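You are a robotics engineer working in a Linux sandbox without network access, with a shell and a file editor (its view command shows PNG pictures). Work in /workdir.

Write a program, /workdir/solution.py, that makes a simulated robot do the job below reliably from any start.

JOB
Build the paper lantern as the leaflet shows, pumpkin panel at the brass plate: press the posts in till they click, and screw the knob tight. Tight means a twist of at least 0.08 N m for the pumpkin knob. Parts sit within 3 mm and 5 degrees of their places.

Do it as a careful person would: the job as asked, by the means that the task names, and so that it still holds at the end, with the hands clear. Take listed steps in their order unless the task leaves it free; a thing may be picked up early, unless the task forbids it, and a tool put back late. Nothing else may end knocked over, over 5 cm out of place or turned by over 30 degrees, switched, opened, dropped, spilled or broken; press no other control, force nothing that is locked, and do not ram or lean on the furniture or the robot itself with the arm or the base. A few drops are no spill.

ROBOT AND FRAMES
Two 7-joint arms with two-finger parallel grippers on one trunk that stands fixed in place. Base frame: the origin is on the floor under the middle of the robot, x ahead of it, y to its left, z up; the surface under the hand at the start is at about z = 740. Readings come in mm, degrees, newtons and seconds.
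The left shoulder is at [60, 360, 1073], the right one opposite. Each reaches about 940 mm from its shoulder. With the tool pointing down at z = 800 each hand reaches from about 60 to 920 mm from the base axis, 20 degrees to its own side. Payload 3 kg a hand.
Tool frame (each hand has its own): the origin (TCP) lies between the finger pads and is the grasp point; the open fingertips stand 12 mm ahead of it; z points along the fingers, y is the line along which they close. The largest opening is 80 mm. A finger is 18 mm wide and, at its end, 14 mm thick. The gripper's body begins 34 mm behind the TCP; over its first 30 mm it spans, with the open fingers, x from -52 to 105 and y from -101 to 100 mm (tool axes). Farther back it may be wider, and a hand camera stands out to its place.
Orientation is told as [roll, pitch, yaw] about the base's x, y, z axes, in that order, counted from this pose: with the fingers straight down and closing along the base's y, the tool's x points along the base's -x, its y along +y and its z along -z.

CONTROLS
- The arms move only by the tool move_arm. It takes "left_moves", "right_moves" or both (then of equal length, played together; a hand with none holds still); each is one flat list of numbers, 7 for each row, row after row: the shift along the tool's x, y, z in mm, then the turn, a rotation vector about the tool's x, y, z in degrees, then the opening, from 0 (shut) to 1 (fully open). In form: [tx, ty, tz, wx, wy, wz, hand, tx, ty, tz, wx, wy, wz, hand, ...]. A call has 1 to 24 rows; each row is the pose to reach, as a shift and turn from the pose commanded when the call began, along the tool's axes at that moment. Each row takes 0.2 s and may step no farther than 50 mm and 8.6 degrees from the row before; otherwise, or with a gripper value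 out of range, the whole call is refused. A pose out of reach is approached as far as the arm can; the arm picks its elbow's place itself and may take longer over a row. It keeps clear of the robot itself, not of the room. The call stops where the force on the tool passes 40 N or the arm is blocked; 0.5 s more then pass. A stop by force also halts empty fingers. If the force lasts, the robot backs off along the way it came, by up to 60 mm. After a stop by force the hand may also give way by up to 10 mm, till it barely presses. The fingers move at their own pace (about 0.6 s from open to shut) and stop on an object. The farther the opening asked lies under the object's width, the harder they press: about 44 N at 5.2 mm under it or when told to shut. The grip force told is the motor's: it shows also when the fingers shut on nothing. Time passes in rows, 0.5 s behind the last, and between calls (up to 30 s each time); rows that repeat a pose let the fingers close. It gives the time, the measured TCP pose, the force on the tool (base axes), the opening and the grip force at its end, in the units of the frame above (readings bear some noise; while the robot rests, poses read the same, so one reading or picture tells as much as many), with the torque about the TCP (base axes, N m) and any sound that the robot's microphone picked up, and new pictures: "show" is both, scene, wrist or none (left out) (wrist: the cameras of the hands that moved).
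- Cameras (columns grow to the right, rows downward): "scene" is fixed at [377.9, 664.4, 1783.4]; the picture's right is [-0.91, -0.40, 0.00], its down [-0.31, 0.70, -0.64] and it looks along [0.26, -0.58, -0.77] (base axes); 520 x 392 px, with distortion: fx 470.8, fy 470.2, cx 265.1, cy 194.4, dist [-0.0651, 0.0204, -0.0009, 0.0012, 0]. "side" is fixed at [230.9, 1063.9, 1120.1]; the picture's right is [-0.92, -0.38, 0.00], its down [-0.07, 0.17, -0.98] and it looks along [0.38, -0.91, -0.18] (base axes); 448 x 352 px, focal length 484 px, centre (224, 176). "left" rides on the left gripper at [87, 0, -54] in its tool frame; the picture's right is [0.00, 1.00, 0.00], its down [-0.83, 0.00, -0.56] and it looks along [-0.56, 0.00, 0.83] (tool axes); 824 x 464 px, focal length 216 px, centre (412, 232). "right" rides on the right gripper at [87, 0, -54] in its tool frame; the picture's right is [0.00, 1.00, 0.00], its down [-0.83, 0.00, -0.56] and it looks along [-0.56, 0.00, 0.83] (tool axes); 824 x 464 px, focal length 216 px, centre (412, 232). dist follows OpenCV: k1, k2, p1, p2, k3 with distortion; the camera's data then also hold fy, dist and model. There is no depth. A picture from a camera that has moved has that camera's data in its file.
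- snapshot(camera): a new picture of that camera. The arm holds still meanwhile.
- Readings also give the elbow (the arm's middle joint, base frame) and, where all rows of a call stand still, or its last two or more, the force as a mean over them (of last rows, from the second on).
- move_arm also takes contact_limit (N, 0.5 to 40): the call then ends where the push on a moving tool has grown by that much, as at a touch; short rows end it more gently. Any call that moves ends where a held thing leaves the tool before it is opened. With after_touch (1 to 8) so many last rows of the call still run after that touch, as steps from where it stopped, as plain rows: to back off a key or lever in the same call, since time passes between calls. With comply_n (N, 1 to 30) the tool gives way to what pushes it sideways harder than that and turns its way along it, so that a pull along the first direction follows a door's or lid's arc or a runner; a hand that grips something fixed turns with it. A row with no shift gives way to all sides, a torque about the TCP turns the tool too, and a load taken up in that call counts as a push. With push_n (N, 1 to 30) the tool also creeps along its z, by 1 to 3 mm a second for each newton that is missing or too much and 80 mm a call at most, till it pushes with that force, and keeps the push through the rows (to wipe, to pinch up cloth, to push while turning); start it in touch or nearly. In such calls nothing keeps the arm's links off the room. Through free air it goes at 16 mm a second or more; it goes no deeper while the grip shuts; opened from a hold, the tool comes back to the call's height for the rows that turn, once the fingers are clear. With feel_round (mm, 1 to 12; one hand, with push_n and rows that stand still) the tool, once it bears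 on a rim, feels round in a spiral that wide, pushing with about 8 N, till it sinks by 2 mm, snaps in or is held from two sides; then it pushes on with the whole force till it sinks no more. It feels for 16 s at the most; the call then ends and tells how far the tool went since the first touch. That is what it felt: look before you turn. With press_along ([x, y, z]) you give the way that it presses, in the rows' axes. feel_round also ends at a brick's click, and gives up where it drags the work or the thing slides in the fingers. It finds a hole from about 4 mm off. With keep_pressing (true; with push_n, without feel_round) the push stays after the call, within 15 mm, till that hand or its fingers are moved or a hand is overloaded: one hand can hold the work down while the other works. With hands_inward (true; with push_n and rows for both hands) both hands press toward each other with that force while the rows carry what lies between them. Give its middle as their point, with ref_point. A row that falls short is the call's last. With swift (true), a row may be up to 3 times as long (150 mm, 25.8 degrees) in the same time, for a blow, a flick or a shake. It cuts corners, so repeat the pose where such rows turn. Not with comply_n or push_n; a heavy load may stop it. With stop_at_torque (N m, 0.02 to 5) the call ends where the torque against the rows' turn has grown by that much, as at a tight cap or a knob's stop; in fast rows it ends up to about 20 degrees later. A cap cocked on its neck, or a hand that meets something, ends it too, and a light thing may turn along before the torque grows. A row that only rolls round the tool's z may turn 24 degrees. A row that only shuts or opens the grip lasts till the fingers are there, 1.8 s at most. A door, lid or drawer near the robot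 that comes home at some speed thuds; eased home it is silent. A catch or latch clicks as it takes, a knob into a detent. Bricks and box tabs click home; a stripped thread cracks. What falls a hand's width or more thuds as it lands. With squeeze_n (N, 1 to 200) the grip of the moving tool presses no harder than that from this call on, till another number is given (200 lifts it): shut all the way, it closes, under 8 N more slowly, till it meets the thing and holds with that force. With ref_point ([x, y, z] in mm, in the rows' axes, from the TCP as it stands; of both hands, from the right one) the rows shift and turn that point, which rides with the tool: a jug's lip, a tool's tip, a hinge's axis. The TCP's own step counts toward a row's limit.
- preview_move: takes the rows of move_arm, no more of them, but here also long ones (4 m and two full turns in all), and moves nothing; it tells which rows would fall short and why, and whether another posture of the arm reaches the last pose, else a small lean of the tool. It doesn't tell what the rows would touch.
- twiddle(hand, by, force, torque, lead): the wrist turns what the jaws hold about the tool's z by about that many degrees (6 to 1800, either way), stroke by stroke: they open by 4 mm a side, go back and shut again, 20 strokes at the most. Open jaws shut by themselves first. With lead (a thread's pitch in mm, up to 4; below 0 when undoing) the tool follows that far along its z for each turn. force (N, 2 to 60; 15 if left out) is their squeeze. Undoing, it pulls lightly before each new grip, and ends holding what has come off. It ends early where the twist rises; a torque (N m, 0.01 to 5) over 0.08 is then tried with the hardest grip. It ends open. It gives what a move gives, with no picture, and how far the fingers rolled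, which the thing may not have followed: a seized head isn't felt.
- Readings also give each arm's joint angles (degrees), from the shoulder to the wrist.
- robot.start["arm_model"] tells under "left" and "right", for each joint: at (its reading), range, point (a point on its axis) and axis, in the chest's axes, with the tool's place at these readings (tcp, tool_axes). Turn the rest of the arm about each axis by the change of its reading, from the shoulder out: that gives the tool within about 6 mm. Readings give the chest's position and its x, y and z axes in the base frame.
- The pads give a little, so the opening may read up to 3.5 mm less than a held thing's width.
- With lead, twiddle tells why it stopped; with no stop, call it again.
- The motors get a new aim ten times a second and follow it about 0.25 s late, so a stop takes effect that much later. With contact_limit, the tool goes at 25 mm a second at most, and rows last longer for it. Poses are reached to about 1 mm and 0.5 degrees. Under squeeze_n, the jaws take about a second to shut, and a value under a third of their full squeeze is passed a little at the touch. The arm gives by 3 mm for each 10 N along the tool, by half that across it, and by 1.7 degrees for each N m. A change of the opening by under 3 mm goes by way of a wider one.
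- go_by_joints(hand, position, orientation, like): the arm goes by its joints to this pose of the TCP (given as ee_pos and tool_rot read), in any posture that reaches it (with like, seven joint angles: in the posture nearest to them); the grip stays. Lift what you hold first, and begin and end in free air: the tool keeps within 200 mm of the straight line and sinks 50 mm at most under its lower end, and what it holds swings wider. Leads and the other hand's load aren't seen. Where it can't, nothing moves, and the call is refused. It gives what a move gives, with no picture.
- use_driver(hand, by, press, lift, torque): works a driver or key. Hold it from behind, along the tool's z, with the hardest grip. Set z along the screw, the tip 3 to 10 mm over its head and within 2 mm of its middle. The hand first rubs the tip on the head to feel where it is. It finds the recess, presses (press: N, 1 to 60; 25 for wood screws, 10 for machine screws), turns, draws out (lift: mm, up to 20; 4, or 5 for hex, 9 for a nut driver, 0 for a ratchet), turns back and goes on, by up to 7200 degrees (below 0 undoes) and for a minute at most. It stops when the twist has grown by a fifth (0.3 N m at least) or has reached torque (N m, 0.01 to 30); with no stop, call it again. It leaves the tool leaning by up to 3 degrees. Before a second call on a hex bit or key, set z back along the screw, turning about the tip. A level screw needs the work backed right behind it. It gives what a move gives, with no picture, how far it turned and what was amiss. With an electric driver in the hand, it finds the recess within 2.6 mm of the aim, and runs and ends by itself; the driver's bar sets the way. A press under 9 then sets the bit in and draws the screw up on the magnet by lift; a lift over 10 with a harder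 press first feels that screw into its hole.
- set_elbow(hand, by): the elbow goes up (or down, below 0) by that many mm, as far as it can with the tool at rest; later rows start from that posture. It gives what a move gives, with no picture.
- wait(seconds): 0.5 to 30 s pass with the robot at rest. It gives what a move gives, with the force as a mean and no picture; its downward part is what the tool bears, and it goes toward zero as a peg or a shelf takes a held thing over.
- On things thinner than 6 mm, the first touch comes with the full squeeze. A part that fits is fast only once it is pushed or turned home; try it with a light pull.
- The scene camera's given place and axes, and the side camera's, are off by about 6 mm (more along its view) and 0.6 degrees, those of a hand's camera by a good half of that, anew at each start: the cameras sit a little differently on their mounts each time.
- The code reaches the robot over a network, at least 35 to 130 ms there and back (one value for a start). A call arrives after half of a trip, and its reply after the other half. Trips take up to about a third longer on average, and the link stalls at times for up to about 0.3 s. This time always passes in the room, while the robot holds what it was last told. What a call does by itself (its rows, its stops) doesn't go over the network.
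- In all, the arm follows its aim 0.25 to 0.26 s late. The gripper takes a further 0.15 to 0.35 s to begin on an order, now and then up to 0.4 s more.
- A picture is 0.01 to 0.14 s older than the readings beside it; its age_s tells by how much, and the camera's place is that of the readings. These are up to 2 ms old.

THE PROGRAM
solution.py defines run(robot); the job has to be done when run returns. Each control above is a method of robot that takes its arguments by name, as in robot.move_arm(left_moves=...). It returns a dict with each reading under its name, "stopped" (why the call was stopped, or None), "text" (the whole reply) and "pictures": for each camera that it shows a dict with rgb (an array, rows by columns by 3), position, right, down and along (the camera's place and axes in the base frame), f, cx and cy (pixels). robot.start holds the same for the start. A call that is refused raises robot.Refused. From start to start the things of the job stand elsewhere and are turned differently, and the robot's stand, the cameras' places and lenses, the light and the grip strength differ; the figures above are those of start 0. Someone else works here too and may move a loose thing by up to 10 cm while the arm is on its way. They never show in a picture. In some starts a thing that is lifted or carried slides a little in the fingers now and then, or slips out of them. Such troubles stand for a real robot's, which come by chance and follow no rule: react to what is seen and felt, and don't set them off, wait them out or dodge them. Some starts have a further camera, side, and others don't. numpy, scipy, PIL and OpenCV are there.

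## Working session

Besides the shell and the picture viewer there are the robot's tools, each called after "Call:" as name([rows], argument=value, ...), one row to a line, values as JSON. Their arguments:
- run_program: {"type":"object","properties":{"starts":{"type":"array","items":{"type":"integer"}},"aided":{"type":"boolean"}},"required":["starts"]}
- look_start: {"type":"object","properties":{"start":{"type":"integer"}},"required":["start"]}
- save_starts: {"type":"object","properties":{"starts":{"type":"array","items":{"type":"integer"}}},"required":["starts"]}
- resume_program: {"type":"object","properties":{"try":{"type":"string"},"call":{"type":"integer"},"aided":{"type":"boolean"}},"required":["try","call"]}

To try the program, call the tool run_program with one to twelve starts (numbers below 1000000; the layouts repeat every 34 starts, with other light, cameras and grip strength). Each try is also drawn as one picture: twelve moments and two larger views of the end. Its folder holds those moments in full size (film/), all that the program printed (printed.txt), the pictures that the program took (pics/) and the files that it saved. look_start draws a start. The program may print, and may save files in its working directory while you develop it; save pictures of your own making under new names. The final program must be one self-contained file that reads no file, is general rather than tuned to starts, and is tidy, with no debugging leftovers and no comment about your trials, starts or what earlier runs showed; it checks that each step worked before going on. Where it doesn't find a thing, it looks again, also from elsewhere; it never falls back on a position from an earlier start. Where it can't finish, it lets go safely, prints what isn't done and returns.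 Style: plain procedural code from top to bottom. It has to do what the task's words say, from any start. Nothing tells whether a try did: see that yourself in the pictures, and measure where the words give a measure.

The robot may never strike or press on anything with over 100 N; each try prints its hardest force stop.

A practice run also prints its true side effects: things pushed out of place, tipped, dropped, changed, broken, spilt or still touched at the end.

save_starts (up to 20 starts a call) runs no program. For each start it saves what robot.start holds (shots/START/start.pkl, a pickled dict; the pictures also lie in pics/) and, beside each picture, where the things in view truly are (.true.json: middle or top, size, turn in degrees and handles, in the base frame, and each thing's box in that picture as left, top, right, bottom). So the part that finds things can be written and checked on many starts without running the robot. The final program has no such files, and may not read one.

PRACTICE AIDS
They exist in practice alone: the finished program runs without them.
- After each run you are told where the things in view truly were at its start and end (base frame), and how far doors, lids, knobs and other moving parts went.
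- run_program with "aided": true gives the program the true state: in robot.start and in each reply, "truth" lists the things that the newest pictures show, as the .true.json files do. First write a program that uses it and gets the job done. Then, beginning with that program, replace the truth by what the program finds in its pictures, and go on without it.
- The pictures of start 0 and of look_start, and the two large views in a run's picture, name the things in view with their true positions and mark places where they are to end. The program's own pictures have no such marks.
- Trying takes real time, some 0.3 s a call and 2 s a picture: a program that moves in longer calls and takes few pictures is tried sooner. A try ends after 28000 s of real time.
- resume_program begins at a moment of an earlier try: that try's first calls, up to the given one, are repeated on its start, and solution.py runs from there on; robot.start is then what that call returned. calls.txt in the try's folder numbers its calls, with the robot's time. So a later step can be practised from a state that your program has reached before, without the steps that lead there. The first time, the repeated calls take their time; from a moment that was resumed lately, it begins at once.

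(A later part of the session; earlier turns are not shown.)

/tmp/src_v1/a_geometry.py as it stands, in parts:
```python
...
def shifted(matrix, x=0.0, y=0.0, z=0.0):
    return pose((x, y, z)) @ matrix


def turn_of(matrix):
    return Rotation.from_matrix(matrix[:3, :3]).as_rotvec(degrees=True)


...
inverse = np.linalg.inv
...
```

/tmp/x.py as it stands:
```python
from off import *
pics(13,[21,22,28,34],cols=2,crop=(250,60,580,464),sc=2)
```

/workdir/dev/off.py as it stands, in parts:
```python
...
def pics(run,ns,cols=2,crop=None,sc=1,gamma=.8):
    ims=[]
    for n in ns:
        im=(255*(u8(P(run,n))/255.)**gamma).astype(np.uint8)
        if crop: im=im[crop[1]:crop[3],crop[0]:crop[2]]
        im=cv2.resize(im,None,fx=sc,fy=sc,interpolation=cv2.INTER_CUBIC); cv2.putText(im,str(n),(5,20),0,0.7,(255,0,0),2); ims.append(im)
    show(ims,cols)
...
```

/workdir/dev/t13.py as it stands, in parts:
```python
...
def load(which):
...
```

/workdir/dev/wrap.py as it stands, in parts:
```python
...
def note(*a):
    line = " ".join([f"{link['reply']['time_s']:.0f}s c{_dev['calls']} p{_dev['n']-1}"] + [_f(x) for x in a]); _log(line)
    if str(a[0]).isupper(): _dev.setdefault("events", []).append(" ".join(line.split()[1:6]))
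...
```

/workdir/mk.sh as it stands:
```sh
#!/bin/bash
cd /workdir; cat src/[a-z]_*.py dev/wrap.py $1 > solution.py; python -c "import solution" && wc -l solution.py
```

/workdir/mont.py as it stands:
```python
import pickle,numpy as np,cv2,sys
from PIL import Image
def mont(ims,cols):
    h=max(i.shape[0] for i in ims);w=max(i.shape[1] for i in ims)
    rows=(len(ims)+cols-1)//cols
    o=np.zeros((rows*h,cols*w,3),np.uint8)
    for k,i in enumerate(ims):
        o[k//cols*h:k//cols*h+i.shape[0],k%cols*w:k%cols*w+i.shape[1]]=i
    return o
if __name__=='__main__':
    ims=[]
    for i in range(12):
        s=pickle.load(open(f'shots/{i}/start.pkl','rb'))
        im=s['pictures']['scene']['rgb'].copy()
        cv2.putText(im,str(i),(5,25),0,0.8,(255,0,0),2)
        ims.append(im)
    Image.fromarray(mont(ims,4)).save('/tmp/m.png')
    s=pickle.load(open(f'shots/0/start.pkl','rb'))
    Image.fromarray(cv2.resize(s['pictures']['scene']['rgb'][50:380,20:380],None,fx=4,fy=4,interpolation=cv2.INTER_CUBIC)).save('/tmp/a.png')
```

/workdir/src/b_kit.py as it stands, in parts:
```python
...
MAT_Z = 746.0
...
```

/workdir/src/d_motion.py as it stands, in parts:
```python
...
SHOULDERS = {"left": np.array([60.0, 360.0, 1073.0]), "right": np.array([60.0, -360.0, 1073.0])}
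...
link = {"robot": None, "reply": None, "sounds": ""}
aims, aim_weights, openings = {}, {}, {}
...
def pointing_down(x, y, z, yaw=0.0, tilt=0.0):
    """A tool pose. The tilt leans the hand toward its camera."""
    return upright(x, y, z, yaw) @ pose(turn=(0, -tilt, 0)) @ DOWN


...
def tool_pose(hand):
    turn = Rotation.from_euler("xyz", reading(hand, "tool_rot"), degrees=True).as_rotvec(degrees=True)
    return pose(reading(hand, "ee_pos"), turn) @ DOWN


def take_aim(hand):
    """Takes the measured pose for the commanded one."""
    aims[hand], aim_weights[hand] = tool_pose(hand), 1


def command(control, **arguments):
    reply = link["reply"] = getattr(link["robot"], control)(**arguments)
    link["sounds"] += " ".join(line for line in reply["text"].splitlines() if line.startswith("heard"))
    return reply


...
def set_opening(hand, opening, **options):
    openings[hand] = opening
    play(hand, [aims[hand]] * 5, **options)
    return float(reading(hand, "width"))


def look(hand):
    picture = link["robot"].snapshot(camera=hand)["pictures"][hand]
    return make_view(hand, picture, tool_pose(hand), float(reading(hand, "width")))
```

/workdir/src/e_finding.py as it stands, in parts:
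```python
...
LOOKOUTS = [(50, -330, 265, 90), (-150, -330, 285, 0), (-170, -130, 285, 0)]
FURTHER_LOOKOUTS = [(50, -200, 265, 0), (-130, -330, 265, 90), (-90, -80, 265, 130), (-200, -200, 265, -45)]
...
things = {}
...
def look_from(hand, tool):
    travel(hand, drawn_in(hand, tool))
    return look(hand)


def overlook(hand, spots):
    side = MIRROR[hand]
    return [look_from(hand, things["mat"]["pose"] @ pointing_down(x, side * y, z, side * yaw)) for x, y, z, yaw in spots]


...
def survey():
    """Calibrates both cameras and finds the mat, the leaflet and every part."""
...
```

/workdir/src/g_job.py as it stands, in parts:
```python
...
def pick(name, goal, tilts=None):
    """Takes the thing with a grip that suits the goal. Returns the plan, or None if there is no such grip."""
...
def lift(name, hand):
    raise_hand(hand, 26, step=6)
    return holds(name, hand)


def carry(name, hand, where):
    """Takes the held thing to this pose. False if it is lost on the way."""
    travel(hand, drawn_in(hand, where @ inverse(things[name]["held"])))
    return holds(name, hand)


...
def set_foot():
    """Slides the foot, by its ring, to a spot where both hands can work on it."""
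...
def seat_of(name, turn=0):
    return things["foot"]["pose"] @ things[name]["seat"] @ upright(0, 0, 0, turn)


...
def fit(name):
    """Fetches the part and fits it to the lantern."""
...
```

View /workdir/runs/020_start1003/film.png

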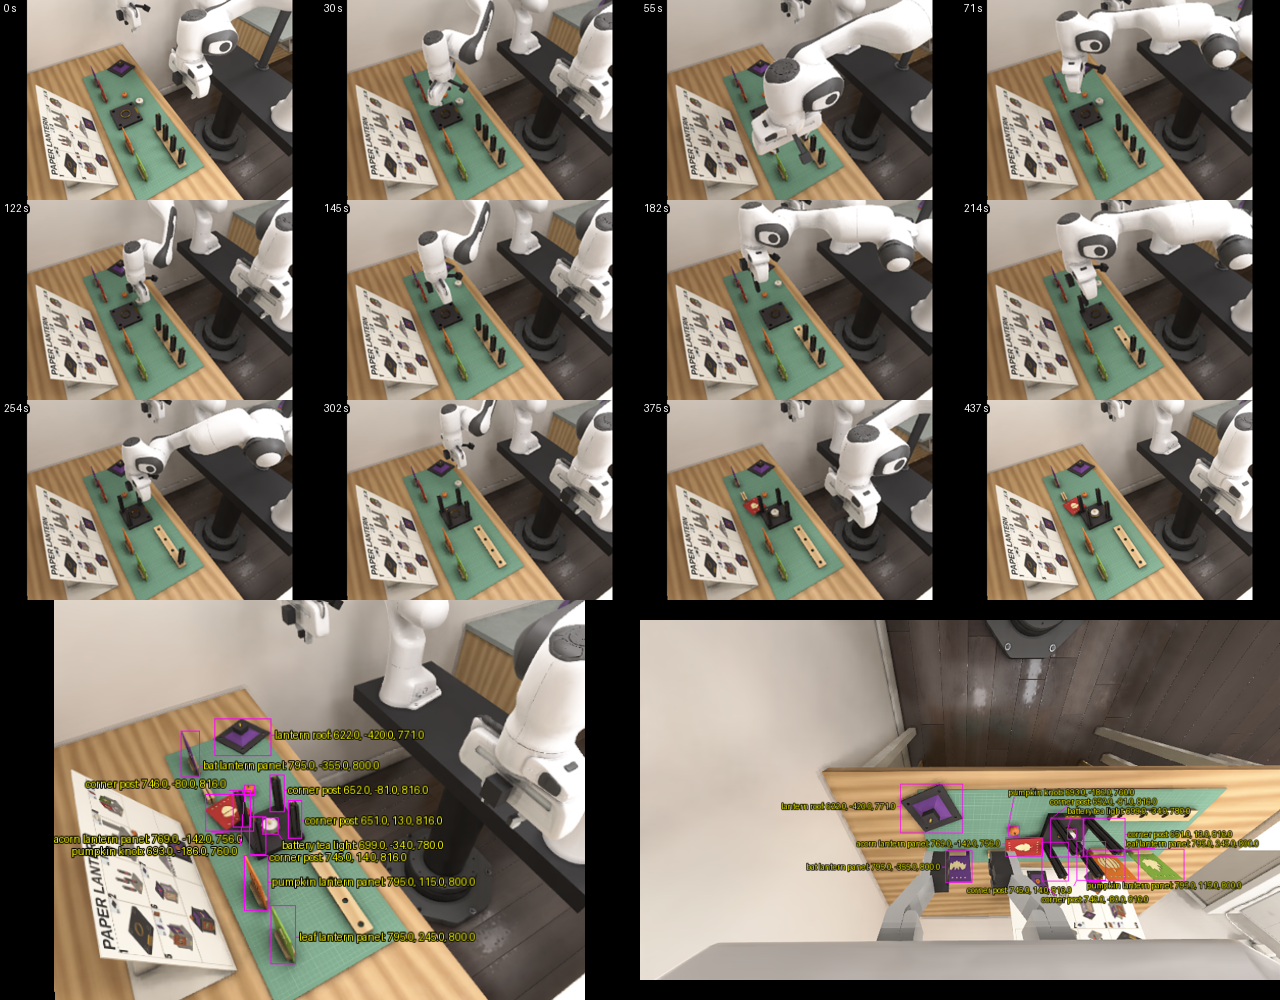

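```bash
cd /workdir; python -c "
import json
for t in json.load(open('shots/0/pics/000_scene.true.json'))['things']: print(t)
"; cd dev; cat > t16.py <<'E'
from off import *
pics((20,1003),[58,59,61,64],2)
E
python t16.py; grep -n "found post" ../runs/020_start1007/log.txt
```

```text
{'name': 'battery tea light', 'centre': [578.0, 15.0, 759.0], 'size': [38.0, 38.0, 37.0], 'yaw': 50.0, 'tilt': 0, 'foot_top_z': [740.0, 777.0], 'box': [285, 237, 301, 252]}
{'name': 'pumpkin lantern panel', 'centre': [845.0, 165.0, 800.0], 'size': [83.0, 3.0, 108.0], 'yaw': -90.0, 'tilt': 0, 'foot_top_z': [746.0, 854.0], 'box': [158, 217, 183, 267]}
{'name': 'bat lantern panel', 'centre': [845.0, -305.0, 800.0], 'size': [83.0, 3.0, 108.0], 'yaw': -90.0, 'tilt': 0, 'foot_top_z': [746.0, 854.0], 'box': [244, 102, 257, 145]}
{'name': 'leaf lantern panel', 'centre': [845.0, 295.0, 800.0], 'size': [83.0, 3.0, 108.0], 'yaw': -90.0, 'tilt': 0, 'foot_top_z': [746.0, 854.0], 'box': [127, 260, 157, 311]}
{'name': 'acorn lantern panel', 'centre': [845.0, -175.0, 800.0], 'size': [83.0, 3.0, 108.0], 'yaw': -90.0, 'tilt': 0, 'foot_top_z': [746.0, 854.0], 'box': [224, 130, 239, 174]}
{'name': 'lantern roof', 'centre': [734.0, -306.0, 771.0], 'size': [124.0, 124.0, 51.0], 'yaw': 150.0, 'tilt': 0, 'foot_top_z': [746.0, 797.0], 'box': [256, 127, 312, 167]}
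{'name': 'corner post', 'centre': [690.0, 335.0, 812.0], 'size': [18.0, 18.0, 128.0], 'yaw': -90.0, 'tilt': 0, 'foot_top_z': [748.0, 876.0], 'box': [184, 308, 201, 339]}
{'name': 'corner post', 'centre': [690.0, 273.0, 812.0], 'size': [18.0, 18.0, 128.0], 'yaw': -90.0, 'tilt': 0, 'foot_top_z': [748.0, 876.0], 'box': [198, 283, 213, 315]}
{'name': 'corner post', 'centre': [690.0, 211.0, 812.0], 'size': [18.0, 18.0, 128.0], 'yaw': -90.0, 'tilt': 0, 'foot_top_z': [748.0, 876.0], 'box': [211, 261, 225, 293]}
{'name': 'corner post', 'centre': [690.0, 149.0, 812.0], 'size': [18.0, 18.0, 128.0], 'yaw': -90.0, 'tilt': 0, 'foot_top_z': [748.0, 876.0], 'box': [224, 240, 236, 273]}
{'name': 'pumpkin knob', 'centre': [710.0, -111.0, 760.0], 'size': [29.0, 29.0, 28.0], 'yaw': -132.0, 'tilt': 0, 'foot_top_z': [746.0, 774.0], 'box': [261, 187, 271, 197]}
{'name': 'lantern foot', 'centre': [790.0, -5.0, 757.0], 'size': [124.0, 124.0, 22.0], 'yaw': -90.0, 'tilt': 0, 'foot_top_z': [746.0, 768.0], 'box': [192, 186, 253, 237]}
{'name': 'lantern project board', 'centre': [760.0, -5.0, 754.0], 'size': [800.0, 300.0, 28.0], 'yaw': -90.0, 'tilt': 0, 'foot_top_z': [740.0, 768.0], 'box': [100, 112, 333, 375]}
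51:72s c51 p14 found post 1 <640.1 99.3 748.0|0.1 -0.0 -2.2>
59:72s c51 p14 found post 2 <640.9 99.8 748.0|-0.0 -0.0 -0.2>
67:72s c51 p14 found post 3 <640.5 285.3 748.0|-0.0 -0.1 -1.4>
75:72s c51 p14 found post 4 <640.0 223.0 748.0|-0.0 -0.1 -1.9>
```

View /tmp/a.png

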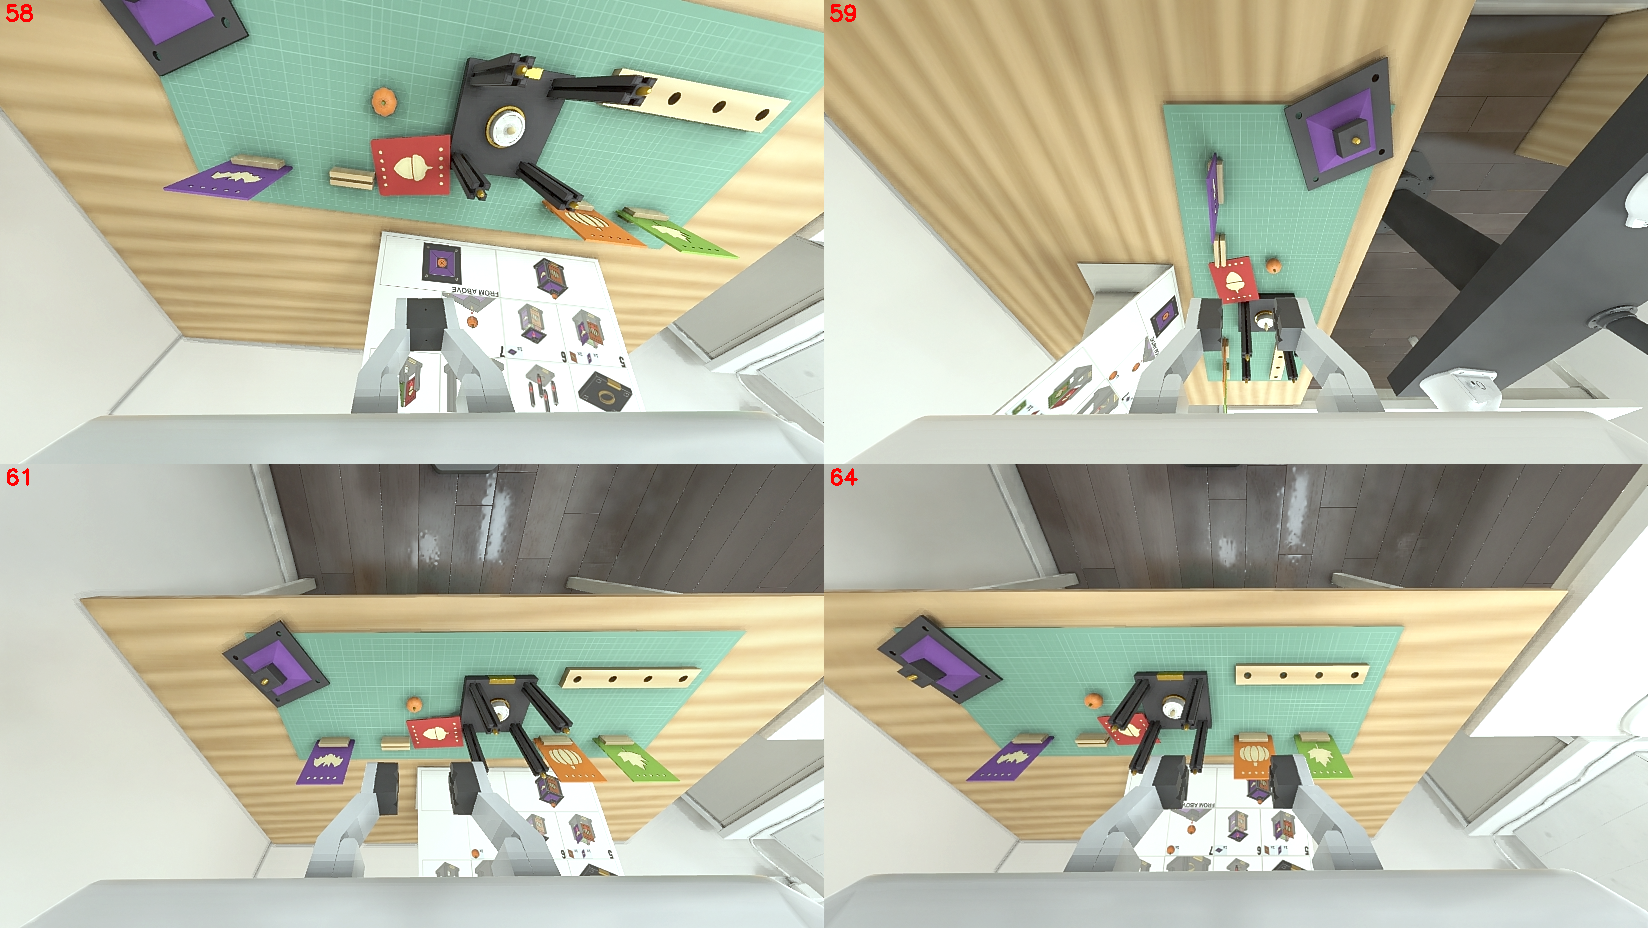

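```bash
cd /workdir; cat > dev/drop.py <<'E'

_rng = np.random.default_rng()
_drop = {"armed": None}
_play = play
def play(hand, poses, **options):
    if _drop["armed"] and len(poses) > 4:
        k = int(_rng.integers(2, max(4, int(0.8 * len(poses))))); k = min(k, 15); name = _drop["armed"]; _drop["armed"] = None
        part = poses[:k + 5]
        steps = [inverse(aims[hand]) @ p for p in part]
        rows = [float(v) for i, s in enumerate(steps) for v in (*s[:3, 3], *turn_of(s), 0 if i < k else (things[name]["width"] + 10) / 80)]
        command("move_arm", **{hand + "_moves": rows}); take_aim(hand)
        set_opening(hand, things[name]["width"] + 10)
        note("DROPPED", name, k, len(poses), tool_pose(hand))
        return False
    return _play(hand, poses, **options)
E
cat > dev/e11.py <<'E'

def _job(robot):
    link.update(robot=robot, reply=robot.start)
    for hand in SHOULDERS:
        take_aim(hand); openings[hand] = 80
    survey(); set_foot()
    posts = [f"post {n}" for n in (1, 2, 3, 4)]
    if _rng.random() < 0.5: first, drops = [], posts + ["tea light", "knob", "roof"]
    else: first, drops = posts, ["acorn panel", "leaf panel", "bat panel", "pumpkin panel", "knob"]
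    for name in first: fit(name)
    for name in drops:
        try:
            plan = pick(name, seat_of(name))
            if plan is None: continue
            hand = plan["hand"]; lift(name, hand); _drop["armed"] = name
            carry(name, hand, shifted(seat_of(name, plan["turn"]), z=things[name]["depth"] + 42))
            things[name]["hand"] = None; things[name].pop("pose"); look(hand)
        except Stuck as e: note("STUCK", e)
    note("overlook")
    seen = {}
    _look = look
    views = overlook("right", LOOKOUTS) + overlook("left", LOOKOUTS) + overlook("right", FURTHER_LOOKOUTS) + overlook("left", FURTHER_LOOKOUTS)
    note("close")
    r = link["robot"].r.snapshot(camera="scene")
    for t in r["truth"]:
        x, y, z = t["centre"]; note("end", t["name"], t["centre"], t["tilt"], t["foot_top_z"])
    for t in r["truth"]:
        x, y, z = t["centre"]
        if t["tilt"] > 15 and z > 700:
            note("over", t["name"], t["centre"])
            look_from("left" if y > 0 else "right", pointing_down(x, y, MAT_Z + 150))
_run = _job
E
cat dev/drop.py dev/e11.py > /tmp/x.py; ./mk.sh /tmp/x.py
```

```text
1308 solution.py
```

Call:
run_program(starts=[0,1,2,3,5,8,9,10,13,14,16,17], aided=true)

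```text
start 0: the program ran to its end; ended at 357 s after 237 calls; force stops 0; side effects: none; picture: runs/021_start0/film.png
truly, at the start (base frame, mm): battery tea light middle [578.0, 15.0, 759.0], turned 50.0 degrees; pumpkin lantern panel middle [845.0, 165.0, 800.0], turned -90.0 degrees; bat lantern panel middle [845.0, -305.0, 800.0], turned -90.0 degrees; leaf lantern panel middle [845.0, 295.0, 800.0], turned -90.0 degrees; acorn lantern panel middle [845.0, -175.0, 800.0], turned -90.0 degrees; lantern roof middle [734.0, -306.0, 771.0], turned 150.0 degrees; corner post middle [690.0, 335.0, 812.0], turned -90.0 degrees; corner post middle [690.0, 273.0, 812.0], turned -90.0 degrees; corner post middle [690.0, 211.0, 812.0], turned -90.0 degrees; corner post middle [690.0, 149.0, 812.0], turned -90.0 degrees; pumpkin knob middle [710.0, -111.0, 760.0], turned -132.0 degrees; lantern foot middle [790.0, -5.0, 757.0], turned -90.0 degrees; lantern project board middle [760.0, -5.0, 754.0], turned -90.0 degrees
truly, at the end (base frame, mm): battery tea light middle [578.0, 17.0, 759.0], turned 49.0 degrees; pumpkin lantern panel middle [845.0, 165.0, 800.0], turned -90.0 degrees; bat lantern panel middle [845.0, -305.0, 800.0], turned -90.0 degrees; leaf lantern panel middle [845.0, 295.0, 800.0], turned -90.0 degrees; acorn lantern panel middle [845.0, -175.0, 800.0], turned -90.0 degrees; lantern roof middle [735.0, -305.0, 771.0], turned 150.0 degrees; corner post middle [688.0, 67.0, 771.0], turned 168.0 degrees; corner post middle [619.0, 31.0, 755.0], turned -165.0 degrees; corner post middle [772.0, 189.0, 773.0], turned -92.0 degrees; corner post middle [732.0, 141.0, 761.0], turned 90.0 degrees; pumpkin knob middle [719.0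, -38.0, 776.0], turned -132.0 degrees; lantern foot middle [721.0, 18.0, 757.0], turned -90.0 degrees; lantern project board middle [760.0, -5.0, 754.0], turned -90.0 degrees; lantern leaflet middle [1050.0, 6.0, 873.0], turned -95.0 degrees
c80 p21 DROPPED post 1; c92 p25 DROPPED post 2; c104 p29 DROPPED post 3; c116 p33 DROPPED post 4; c127 p37 BLOCKED tea light; c135 p40 BLOCKED tea light; c147 p43 DROPPED tea light; c160 p47 DROPPED knob 5; c172 p51 DROPPED roof 3
real 1147 cpu 137 calls 236

start 1: the program ran to its end; ended at 484 s after 314 calls; force stops 0; side effects: none; picture: runs/021_start1/film.png
truly, at the start (base frame, mm): battery tea light middle [638.0, -48.0, 764.0], turned -21.0 degrees; pumpkin lantern panel middle [795.0, 215.0, 800.0], turned -90.0 degrees; bat lantern panel middle [795.0, -255.0, 800.0], turned -90.0 degrees; leaf lantern panel middle [795.0, 345.0, 800.0], turned -90.0 degrees; acorn lantern panel middle [795.0, -125.0, 800.0], turned -90.0 degrees; lantern roof middle [645.0, -333.0, 771.0], turned -8.0 degrees; corner post middle [640.0, 385.0, 812.0], turned -90.0 degrees; corner post middle [640.0, 323.0, 812.0], turned -90.0 degrees; corner post middle [640.0, 261.0, 812.0], turned -90.0 degrees; corner post middle [640.0, 199.0, 812.0], turned -90.0 degrees; pumpkin knob middle [664.0, -152.0, 760.0], turned 140.0 degrees; lantern project board middle [710.0, 45.0, 754.0], turned -90.0 degrees; lantern foot middle [740.0, 45.0, 757.0], turned -90.0 degrees
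truly, at the end (base frame, mm): battery tea light middle [638.0, -48.0, 764.0], turned -21.0 degrees; pumpkin lantern panel middle [679.0, 148.0, 801.0], turned -74.0 degrees; bat lantern panel middle [802.0, -127.0, 769.0], turned 3.0 degrees; leaf lantern panel middle [706.0, 250.0, 754.0], turned -84.0 degrees; acorn lantern panel middle [719.0, -72.0, 747.0], turned -103.0 degrees; lantern roof middle [645.0, -333.0, 771.0], turned -8.0 degrees; corner post middle [639.0, 121.0, 816.0], turned -90.0 degrees; corner post middle [640.0, 27.0, 816.0], turned -90.0 degrees; corner post middle [733.0, 122.0, 816.0], turned -90.0 degrees; corner post middle [734.0, 28.0, 816.0], turned -90.0 degrees; pumpkin knob middle [663.0, -151.0, 760.0], turned 139.0 degrees; lantern project board middle [710.0, 45.0, 754.0], turned -90.0 degrees; lantern foot middle [687.0, 74.0, 757.0], turned -90.0 degrees; lantern leaflet middle [1008.0, -11.0, 873.0], turned -89.0 degrees
c108 p30 MISS post 2; c116 p33 MISS post 2; c186 p51 DROPPED acorn panel; c200 p55 DROPPED leaf panel; c215 p59 DROPPED bat panel; c229 p63 DROPPED pumpkin panel; c244 p67 DROPPED knob 3
real 1380 cpu 152 calls 313

start 2: the program ran to its end; ended at 420 s after 265 calls; force stops 0; side effects: none; picture: runs/021_start2/film.png
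truly, at the start (base frame, mm): battery tea light middle [691.0, -411.0, 763.0], turned 38.0 degrees; pumpkin lantern panel middle [795.0, 165.0, 800.0], turned -90.0 degrees; bat lantern panel middle [795.0, -305.0, 800.0], turned -90.0 degrees; leaf lantern panel middle [795.0, 295.0, 800.0], turned -90.0 degrees; acorn lantern panel middle [795.0, -175.0, 800.0], turned -90.0 degrees; lantern roof middle [645.0, -295.0, 771.0], turned -90.0 degrees; corner post middle [640.0, 335.0, 812.0], turned -90.0 degrees; corner post middle [640.0, 273.0, 812.0], turned -90.0 degrees; corner post middle [640.0, 211.0, 812.0], turned -90.0 degrees; corner post middle [640.0, 149.0, 812.0], turned -90.0 degrees; pumpkin knob middle [668.0, -192.0, 760.0], turned 120.0 degrees; lantern project board middle [710.0, -5.0, 754.0], turned -90.0 degrees; lantern foot middle [740.0, -5.0, 757.0], turned -90.0 degrees
truly, at the end (base frame, mm): battery tea light middle [691.0, -411.0, 763.0], turned 38.0 degrees; pumpkin lantern panel middle [795.0, 165.0, 800.0], turned -90.0 degrees; bat lantern panel middle [795.0, -305.0, 800.0], turned -90.0 degrees; leaf lantern panel middle [795.0, 295.0, 800.0], turned -90.0 degrees; acorn lantern panel middle [795.0, -175.0, 800.0], turned -90.0 degrees; lantern roof middle [676.0, -146.0, 788.0], turned -84.0 degrees; corner post middle [640.0, 335.0, 812.0], turned -91.0 degrees; corner post middle [664.0, 136.0, 764.0], turned -2.0 degrees; corner post middle [715.0, 118.0, 755.0], turned -141.0 degrees; corner post middle [631.0, -6.0, 766.0], turned -86.0 degrees; pumpkin knob middle [670.0, -192.0, 760.0], turned 121.0 degrees; lantern foot middle [715.0, 0.0, 757.0], turned -90.0 degrees; lantern project board middle [710.0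, -5.0, 754.0], turned -90.0 degrees; lantern leaflet middle [996.0, -104.0, 873.0], turned -88.0 degrees
c80 p21 DROPPED post 1; c92 p25 DROPPED post 2; c104 p29 DROPPED post 3; c116 p33 DROPPED post 4; c127 p37 BLOCKED tea light; c135 p40 BLOCKED tea light; c143 p43 BLOCKED tea light; c151 p46 BLOCKED tea light; c159 p49 BLOCKED tea light; c167 p52 BLOCKED tea light; c168 p52 STUCK the tea; c180 p55 DROPPED knob 2; c192 p59 DROPPED roof 6
real 1209 cpu 138 calls 264

start 3: the program ran to its end; ended at 400 s after 253 calls; force stops 0; side effects: none; picture: runs/021_start3/film.png
truly, at the start (base frame, mm): battery tea light middle [572.0, -99.0, 764.0], turned 91.0 degrees; pumpkin lantern panel middle [795.0, 65.0, 800.0], turned -90.0 degrees; bat lantern panel middle [795.0, -405.0, 800.0], turned -90.0 degrees; leaf lantern panel middle [795.0, 195.0, 800.0], turned -90.0 degrees; acorn lantern panel middle [795.0, -275.0, 800.0], turned -90.0 degrees; lantern roof middle [686.0, -497.0, 771.0], turned 155.0 degrees; corner post middle [640.0, 235.0, 812.0], turned -90.0 degrees; corner post middle [640.0, 173.0, 812.0], turned -90.0 degrees; corner post middle [640.0, 111.0, 812.0], turned -90.0 degrees; corner post middle [640.0, 49.0, 812.0], turned -90.0 degrees; pumpkin knob middle [674.0, -293.0, 760.0], turned -80.0 degrees; lantern project board middle [710.0, -105.0, 754.0], turned -90.0 degrees; lantern foot middle [740.0, -105.0, 757.0], turned -90.0 degrees
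truly, at the end (base frame, mm): battery tea light middle [594.0, -307.0, 764.0], turned 93.0 degrees; pumpkin lantern panel middle [795.0, 65.0, 800.0], turned -90.0 degrees; bat lantern panel middle [795.0, -405.0, 800.0], turned -90.0 degrees; leaf lantern panel middle [795.0, 195.0, 800.0], turned -90.0 degrees; acorn lantern panel middle [795.0, -275.0, 800.0], turned -90.0 degrees; lantern roof middle [686.0, -413.0, 771.0], turned 159.0 degrees; corner post middle [565.0, 61.0, 755.0], turned -56.0 degrees; corner post middle [636.0, -11.0, 792.0], turned 77.0 degrees; corner post middle [696.0, 16.0, 769.0], turned -90.0 degrees; corner post middle [601.0, -10.0, 766.0], turned 0.0 degrees; pumpkin knob middle [679.0, -174.0, 760.0], turned -79.0 degrees; lantern foot middle [684.0, -57.0, 757.0], turned -90.0 degrees; lantern project board middle [710.0, -105.0, 754.0], turned -90.0 degrees; lantern leaflet middle [999.0, -165.0, 873.0], turned -95.0 degrees
c98 p26 DROPPED post 1; c110 p30 DROPPED post 2; c122 p34 DROPPED post 3; c134 p38 DROPPED post 4; c144 p41 MOVED tea light; c157 p44 DROPPED tea light; c170 p48 DROPPED knob 6; c182 p52 DROPPED roof 4
real 1190 cpu 146 calls 252

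start 5: the program ran to its end; ended at 382 s after 234 calls; force stops 0; side effects: none; picture: runs/021_start5/film.png
truly, at the start (base frame, mm): battery tea light middle [589.0, -216.0, 759.0], turned -116.0 degrees; pumpkin lantern panel middle [845.0, 115.0, 800.0], turned -90.0 degrees; bat lantern panel middle [845.0, -355.0, 800.0], turned -90.0 degrees; leaf lantern panel middle [845.0, 245.0, 800.0], turned -90.0 degrees; acorn lantern panel middle [845.0, -225.0, 800.0], turned -90.0 degrees; lantern roof middle [728.0, -450.0, 771.0], turned -74.0 degrees; corner post middle [690.0, 285.0, 812.0], turned -90.0 degrees; corner post middle [690.0, 223.0, 812.0], turned -90.0 degrees; corner post middle [690.0, 161.0, 812.0], turned -90.0 degrees; corner post middle [690.0, 99.0, 812.0], turned -90.0 degrees; pumpkin knob middle [805.0, -263.0, 760.0], turned 45.0 degrees
truly, at the end (base frame, mm): battery tea light middle [644.0, -121.0, 764.0], turned -116.0 degrees; pumpkin lantern panel middle [845.0, 115.0, 800.0], turned -90.0 degrees; bat lantern panel middle [845.0, -355.0, 800.0], turned -90.0 degrees; leaf lantern panel middle [845.0, 245.0, 800.0], turned -90.0 degrees; acorn lantern panel middle [845.0, -225.0, 800.0], turned -90.0 degrees; lantern roof middle [719.0, -142.0, 789.0], turned -88.0 degrees; corner post middle [692.0, 210.0, 770.0], turned 23.0 degrees; corner post middle [729.0, 159.0, 755.0], turned -175.0 degrees; corner post middle [613.0, 158.0, 756.0], turned -92.0 degrees; corner post middle [690.0, 83.0, 813.0], turned -90.0 degrees; pumpkin knob middle [782.0, -213.0, 761.0], turned 2.0 degrees; lantern foot middle [708.0, -14.0, 757.0], turned -90.0 degrees; lantern project board middle [760.0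, -55.0, 754.0], turned -90.0 degrees
c80 p21 DROPPED post 1; c99 p28 DROPPED post 2; c118 p35 DROPPED post 3; c130 p39 DROPPED post 4; c146 p43 DROPPED tea light; c160 p47 DROPPED knob 8; c172 p51 DROPPED roof 9
real 1160 cpu 138 calls 233

start 8: the program ran to its end; ended at 375 s after 251 calls; force stops 0; side effects: none; picture: runs/021_start8/film.png
truly, at the start (base frame, mm): battery tea light middle [681.0, -32.0, 764.0], turned -56.0 degrees; pumpkin lantern panel middle [845.0, 165.0, 800.0], turned -90.0 degrees; bat lantern panel middle [845.0, -305.0, 800.0], turned -90.0 degrees; leaf lantern panel middle [845.0, 295.0, 800.0], turned -90.0 degrees; acorn lantern panel middle [845.0, -175.0, 800.0], turned -90.0 degrees; lantern roof middle [663.0, -211.0, 771.0], turned -81.0 degrees; corner post middle [690.0, 335.0, 812.0], turned -90.0 degrees; corner post middle [690.0, 273.0, 812.0], turned -90.0 degrees; corner post middle [690.0, 211.0, 812.0], turned -90.0 degrees; corner post middle [690.0, 149.0, 812.0], turned -90.0 degrees; pumpkin knob middle [812.0, -210.0, 760.0], turned 77.0 degrees; lantern project board middle [760.0, -5.0, 754.0], turned -90.0 degrees; lantern foot middle [790.0, -5.0, 757.0], turned -90.0 degrees
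truly, at the end (base frame, mm): battery tea light middle [684.0, -374.0, 764.0], turned -56.0 degrees; pumpkin lantern panel middle [845.0, 165.0, 800.0], turned -90.0 degrees; bat lantern panel middle [845.0, -305.0, 800.0], turned -90.0 degrees; leaf lantern panel middle [845.0, 295.0, 800.0], turned -90.0 degrees; acorn lantern panel middle [845.0, -175.0, 800.0], turned -90.0 degrees; lantern roof middle [664.0, -211.0, 771.0], turned -81.0 degrees; corner post middle [678.0, 98.0, 770.0], turned -90.0 degrees; corner post middle [690.0, 273.0, 812.0], turned -90.0 degrees; corner post middle [700.0, 203.0, 822.0], turned -90.0 degrees; corner post middle [851.0, -14.0, 755.0], turned -110.0 degrees; pumpkin knob middle [812.0, -210.0, 760.0], turned 77.0 degrees; lantern project board middle [760.0, -5.0, 754.0], turned -90.0 degrees; lantern foot middle [720.0, 13.0, 757.0], turned -90.0 degrees; lantern leaflet middle [1034.0, -106.0, 873.0], turned -88.0 degrees; type project board middle [965.0, -5.0, 483.0], turned -90.0 degrees
c97 p27 DROPPED post 1; c109 p31 DROPPED post 2; c117 p35 BLOCKED post 3; c124 p38 BLOCKED post 3; c131 p41 BLOCKED post 3; c138 p44 BLOCKED post 3; c145 p47 BLOCKED post 3; c152 p50 BLOCKED post 3; c153 p50 STUCK the post; c164 p53 DROPPED post 4; c179 p57 DROPPED tea light; c191 p61 DROPPED roof 2
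real 1170 cpu 140 calls 250

start 9: the program ran to its end; ended at 530 s after 325 calls; force stops 0; side effects: none; picture: runs/021_start9/film.png
truly, at the start (base frame, mm): battery tea light middle [585.0, -139.0, 764.0], turned 82.0 degrees; pumpkin lantern panel middle [795.0, 65.0, 800.0], turned -90.0 degrees; bat lantern panel middle [795.0, -405.0, 800.0], turned -90.0 degrees; leaf lantern panel middle [795.0, 195.0, 800.0], turned -90.0 degrees; acorn lantern panel middle [795.0, -275.0, 800.0], turned -90.0 degrees; lantern roof middle [604.0, -459.0, 771.0], turned 102.0 degrees; corner post middle [640.0, 235.0, 812.0], turned -90.0 degrees; corner post middle [640.0, 173.0, 812.0], turned -90.0 degrees; corner post middle [640.0, 111.0, 812.0], turned -90.0 degrees; corner post middle [640.0, 49.0, 812.0], turned -90.0 degrees; pumpkin knob middle [691.0, -297.0, 760.0], turned 10.0 degrees; lantern project board middle [710.0, -105.0, 754.0], turned -90.0 degrees; lantern foot middle [740.0, -105.0, 757.0], turned -90.0 degrees
truly, at the end (base frame, mm): battery tea light middle [589.0, -218.0, 764.0], turned 81.0 degrees; pumpkin lantern panel middle [770.0, 51.0, 769.0], turned -89.0 degrees; bat lantern panel middle [663.0, -155.0, 786.0], turned 53.0 degrees; leaf lantern panel middle [715.0, 40.0, 760.0], turned 96.0 degrees; acorn lantern panel middle [759.0, -237.0, 761.0], turned 6.0 degrees; lantern roof middle [604.0, -459.0, 771.0], turned 102.0 degrees; corner post middle [638.0, -9.0, 816.0], turned -91.0 degrees; corner post middle [637.0, -103.0, 816.0], turned -90.0 degrees; corner post middle [732.0, -10.0, 816.0], turned -91.0 degrees; corner post middle [731.0, -104.0, 816.0], turned -91.0 degrees;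 pumpkin knob middle [689.0, -212.0, 760.0], turned 10.0 degrees; lantern project board middle [710.0, -105.0, 754.0], turned -90.0 degrees; lantern foot middle [684.0, -57.0, 757.0], turned -91.0 degrees; lantern leaflet middle [993.0, -77.0, 873.0], turned -85.0 degrees
c188 p50 DROPPED acorn panel; c209 p57 DROPPED leaf panel; c224 p61 DROPPED bat panel; c239 p65 DROPPED pumpkin panel; c254 p69 DROPPED knob 5
real 1404 cpu 155 calls 324

start 10: the program ran to its end; ended at 373 s after 255 calls; force stops 0; side effects: none; picture: runs/021_start10/film.png
truly, at the start (base frame, mm): battery tea light middle [743.0, -138.0, 764.0], turned -21.0 degrees; pumpkin lantern panel middle [795.0, 165.0, 800.0], turned -90.0 degrees; bat lantern panel middle [795.0, -305.0, 800.0], turned -90.0 degrees; leaf lantern panel middle [795.0, 295.0, 800.0], turned -90.0 degrees; acorn lantern panel middle [795.0, -175.0, 800.0], turned -90.0 degrees; lantern roof middle [694.0, -365.0, 771.0], turned -165.0 degrees; corner post middle [640.0, 335.0, 812.0], turned -90.0 degrees; corner post middle [640.0, 273.0, 812.0], turned -90.0 degrees; corner post middle [640.0, 211.0, 812.0], turned -90.0 degrees; corner post middle [640.0, 149.0, 812.0], turned -90.0 degrees; pumpkin knob middle [666.0, -137.0, 760.0], turned 135.0 degrees; lantern project board middle [710.0, -5.0, 754.0], turned -90.0 degrees; lantern foot middle [740.0, -5.0, 757.0], turned -90.0 degrees
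truly, at the end (base frame, mm): battery tea light middle [735.0, -91.0, 764.0], turned -59.0 degrees; pumpkin lantern panel middle [795.0, 165.0, 800.0], turned -90.0 degrees; bat lantern panel middle [795.0, -305.0, 800.0], turned -90.0 degrees; leaf lantern panel middle [795.0, 295.0, 800.0], turned -90.0 degrees; acorn lantern panel middle [795.0, -175.0, 800.0], turned -90.0 degrees; lantern roof middle [698.0, -278.0, 771.0], turned -170.0 degrees; corner post middle [707.0, 123.0, 763.0], turned -90.0 degrees; corner post middle [640.0, 273.0, 812.0], turned -90.0 degrees; corner post middle [640.0, 226.0, 813.0], turned -90.0 degrees; corner post middle [640.0, 185.0, 806.0], turned -90.0 degrees; pumpkin knob middle [665.0, -150.0, 760.0], turned 134.0 degrees; lantern foot middle [716.0, 7.0, 757.0], turned -90.0 degrees; lantern project board middle [710.0, -5.0, 754.0], turned -90.0 degrees; lantern leaflet middle [998.0, 49.0, 873.0], turned -94.0 degrees
c80 p21 DROPPED post 1; c84 p23 MOVED post 2; c96 p26 DROPPED post 2; c104 p30 BLOCKED post 3; c111 p33 BLOCKED post 3; c118 p36 BLOCKED post 3; c125 p39 BLOCKED post 3; c132 p42 BLOCKED post 3; c139 p45 BLOCKED post 3; c140 p45 STUCK the post; c143 p46 MOVED post 4; c155 p49 DROPPED post 4; c171 p53 DROPPED tea light; c184 p57 DROPPED knob 2; c196 p61 DROPPED roof 8
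real 1178 cpu 149 calls 254

start 13: the program ran to its end; ended at 396 s after 251 calls; force stops 0; side effects: none; picture: runs/021_start13/film.png
truly, at the start (base frame, mm): battery tea light middle [585.0, -62.0, 759.0], turned -127.0 degrees; pumpkin lantern panel middle [845.0, 65.0, 800.0], turned -90.0 degrees; bat lantern panel middle [845.0, -405.0, 800.0], turned -90.0 degrees; leaf lantern panel middle [845.0, 195.0, 800.0], turned -90.0 degrees; acorn lantern panel middle [845.0, -275.0, 800.0], turned -90.0 degrees; lantern roof middle [627.0, -411.0, 771.0], turned 93.0 degrees; corner post middle [690.0, 235.0, 812.0], turned -90.0 degrees; corner post middle [690.0, 173.0, 812.0], turned -90.0 degrees; corner post middle [690.0, 111.0, 812.0], turned -90.0 degrees; corner post middle [690.0, 49.0, 812.0], turned -90.0 degrees; pumpkin knob middle [711.0, -246.0, 760.0], turned -13.0 degrees; lantern project board middle [760.0, -105.0, 754.0], turned -90.0 degrees; lantern foot middle [790.0, -105.0, 757.0], turned -90.0 degrees
truly, at the end (base frame, mm): battery tea light middle [774.0, -267.0, 759.0], turned 50.0 degrees; pumpkin lantern panel middle [845.0, 65.0, 800.0], turned -90.0 degrees; bat lantern panel middle [845.0, -405.0, 800.0], turned -90.0 degrees; leaf lantern panel middle [845.0, 195.0, 800.0], turned -90.0 degrees; acorn lantern panel middle [845.0, -275.0, 800.0], turned -90.0 degrees; lantern roof middle [652.0, -229.0, 782.0], turned 91.0 degrees; corner post middle [598.0, 118.0, 754.0], turned -91.0 degrees; corner post middle [649.0, -103.0, 774.0], turned 90.0 degrees; corner post middle [754.0, 4.0, 755.0], turned 39.0 degrees; corner post middle [723.0, -85.0, 771.0], turned 167.0 degrees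; pumpkin knob middle [697.0, -159.0, 760.0], turned -13.0 degrees; lantern foot middle [679.0, -63.0, 757.0], turned -90.0 degrees; lantern project board middle [760.0, -105.0, 754.0], turned -90.0 degrees; lantern leaflet middle [1051.0, -131.0, 873.0], turned -96.0 degrees
c96 p26 DROPPED post 1; c108 p30 DROPPED post 2; c120 p34 DROPPED post 3; c132 p38 DROPPED post 4; c147 p42 DROPPED tea light; c160 p46 DROPPED knob 5; c172 p50 DROPPED roof 7
real 1182 cpu 137 calls 250

start 14: the program ran to its end; ended at 466 s after 296 calls; force stops 0; side effects: none; picture: runs/021_start14/film.png
truly, at the start (base frame, mm): battery tea light middle [854.0, -129.0, 764.0], turned 18.0 degrees; pumpkin lantern panel middle [795.0, 165.0, 800.0], turned -90.0 degrees; bat lantern panel middle [795.0, -305.0, 800.0], turned -90.0 degrees; leaf lantern panel middle [795.0, 295.0, 800.0], turned -90.0 degrees; acorn lantern panel middle [795.0, -175.0, 800.0], turned -90.0 degrees; lantern roof middle [589.0, -219.0, 771.0], turned -88.0 degrees; corner post middle [640.0, 335.0, 812.0], turned -90.0 degrees; corner post middle [640.0, 273.0, 812.0], turned -90.0 degrees; corner post middle [640.0, 211.0, 812.0], turned -90.0 degrees; corner post middle [640.0, 149.0, 812.0], turned -90.0 degrees; pumpkin knob middle [757.0, -231.0, 760.0], turned 76.0 degrees; lantern foot middle [740.0, -5.0, 757.0], turned -90.0 degrees; lantern project board middle [710.0, -5.0, 754.0], turned -90.0 degrees
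truly, at the end (base frame, mm): battery tea light middle [855.0, -129.0, 765.0], turned 18.0 degrees; pumpkin lantern panel middle [689.0, 146.0, 760.0], turned -106.0 degrees; bat lantern panel middle [805.0, -172.0, 770.0], turned 11.0 degrees; leaf lantern panel middle [724.0, 103.0, 756.0], turned 90.0 degrees; acorn lantern panel middle [733.0, 2.0, 803.0], turned -174.0 degrees; lantern roof middle [589.0, -219.0, 771.0], turned -88.0 degrees; corner post middle [674.0, 53.0, 816.0], turned -90.0 degrees; corner post middle [674.0, -41.0, 816.0], turned -90.0 degrees; corner post middle [768.0, 52.0, 816.0], turned -90.0 degrees; corner post middle [768.0, -42.0, 816.0], turned -91.0 degrees; pumpkin knob middle [750.0, -236.0, 760.0], turned 75.0 degrees; lantern foot middle [721.0, 5.0, 757.0], turned -90.0 degrees; lantern project board middle [710.0, -5.0, 754.0], turned -90.0 degrees; lantern leaflet middle [1000.0, -30.0, 873.0], turned -91.0 degrees
c169 p45 DROPPED acorn panel; c184 p49 DROPPED leaf panel; c199 p53 DROPPED bat panel; c213 p57 DROPPED pumpkin panel; c228 p61 DROPPED knob 3
real 1283 cpu 138 calls 295

start 16: the program ran to its end; ended at 398 s after 255 calls; force stops 0; side effects: none; picture: runs/021_start16/film.png
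truly, at the start (base frame, mm): battery tea light middle [613.0, 36.0, 764.0], turned 60.0 degrees; pumpkin lantern panel middle [845.0, 165.0, 800.0], turned -90.0 degrees; bat lantern panel middle [845.0, -305.0, 800.0], turned -90.0 degrees; leaf lantern panel middle [845.0, 295.0, 800.0], turned -90.0 degrees; acorn lantern panel middle [845.0, -175.0, 800.0], turned -90.0 degrees; lantern roof middle [737.0, -309.0, 771.0], turned -153.0 degrees; corner post middle [690.0, 335.0, 812.0], turned -90.0 degrees; corner post middle [690.0, 273.0, 812.0], turned -90.0 degrees; corner post middle [690.0, 211.0, 812.0], turned -90.0 degrees; corner post middle [690.0, 149.0, 812.0], turned -90.0 degrees; pumpkin knob middle [764.0, -111.0, 760.0], turned -20.0 degrees; lantern project board middle [760.0, -5.0, 754.0], turned -90.0 degrees; lantern foot middle [790.0, -5.0, 757.0], turned -90.0 degrees
truly, at the end (base frame, mm): battery tea light middle [678.0, -72.0, 771.0], turned 60.0 degrees; pumpkin lantern panel middle [845.0, 165.0, 800.0], turned -90.0 degrees; bat lantern panel middle [845.0, -305.0, 800.0], turned -90.0 degrees; leaf lantern panel middle [845.0, 295.0, 800.0], turned -90.0 degrees; acorn lantern panel middle [845.0, -175.0, 800.0], turned -90.0 degrees; lantern roof middle [722.0, -129.0, 799.0], turned 180.0 degrees; corner post middle [677.0, 96.0, 783.0], turned -90.0 degrees; corner post middle [678.0, 66.0, 774.0], turned -90.0 degrees; corner post middle [763.0, 58.0, 771.0], turned -71.0 degrees; corner post middle [756.0, -42.0, 771.0], turned 156.0 degrees; pumpkin knob middle [769.0, -149.0, 757.0], turned 22.0 degrees; lantern project board middle [760.0, -5.0, 754.0], turned -90.0 degrees; lantern foot middle [720.0, 12.0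, 757.0], turned -90.0 degrees; lantern leaflet middle [1056.0, 49.0, 873.0], turned -83.0 degrees
c97 p27 DROPPED post 1; c109 p31 DROPPED post 2; c121 p35 DROPPED post 3; c133 p39 DROPPED post 4; c149 p43 DROPPED tea light; c162 p47 DROPPED knob 2; c174 p51 DROPPED roof 7
real 1077 cpu 128 calls 254

start 17: the program ran to its end; ended at 415 s after 274 calls; force stops 0; side effects: none; picture: runs/021_start17/film.png
truly, at the start (base frame, mm): battery tea light middle [643.0, -104.0, 764.0], turned -88.0 degrees; pumpkin lantern panel middle [795.0, 115.0, 800.0], turned -90.0 degrees; bat lantern panel middle [795.0, -355.0, 800.0], turned -90.0 degrees; leaf lantern panel middle [795.0, 245.0, 800.0], turned -90.0 degrees; acorn lantern panel middle [795.0, -225.0, 800.0], turned -90.0 degrees; lantern roof middle [622.0, -420.0, 771.0], turned -65.0 degrees; corner post middle [640.0, 285.0, 812.0], turned -90.0 degrees; corner post middle [640.0, 223.0, 812.0], turned -90.0 degrees; corner post middle [640.0, 161.0, 812.0], turned -90.0 degrees; corner post middle [640.0, 99.0, 812.0], turned -90.0 degrees; pumpkin knob middle [693.0, -186.0, 760.0], turned -105.0 degrees; lantern project board middle [710.0, -55.0, 754.0], turned -90.0 degrees; lantern foot middle [740.0, -55.0, 757.0], turned -90.0 degrees
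truly, at the end (base frame, mm): battery tea light middle [597.0, -249.0, 764.0], turned -87.0 degrees; pumpkin lantern panel middle [795.0, 115.0, 800.0], turned -90.0 degrees; bat lantern panel middle [795.0, -355.0, 800.0], turned -90.0 degrees; leaf lantern panel middle [795.0, 245.0, 800.0], turned -90.0 degrees; acorn lantern panel middle [795.0, -225.0, 800.0], turned -90.0 degrees; lantern roof middle [655.0, -192.0, 796.0], turned -83.0 degrees; corner post middle [587.0, 107.0, 755.0], turned 170.0 degrees; corner post middle [640.0, 223.0, 812.0], turned -90.0 degrees; corner post middle [653.0, 75.0, 769.0], turned -90.0 degrees; corner post middle [716.0, -127.0, 765.0], turned -149.0 degrees; pumpkin knob middle [693.0, -188.0, 760.0], turned -105.0 degrees; lantern foot middle [695.0, -37.0, 757.0], turned -90.0 degrees; lantern project board middle [710.0, -55.0, 754.0], turned -90.0 degrees; lantern leaflet middle [991.0, 31.0, 873.0], turned -91.0 degrees
c96 p26 DROPPED post 1; c108 p30 DROPPED post 2; c116 p34 BLOCKED post 3; c123 p37 BLOCKED post 3; c130 p40 BLOCKED post 3; c137 p43 BLOCKED post 3; c144 p46 BLOCKED post 3; c151 p49 BLOCKED post 3; c152 p49 STUCK the post; c163 p52 DROPPED post 4; c172 p55 MOVED tea light; c185 p58 DROPPED tea light; c198 p62 DROPPED knob 3; c210 p66 DROPPED roof 8
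real 1219 cpu 148 calls 273
```

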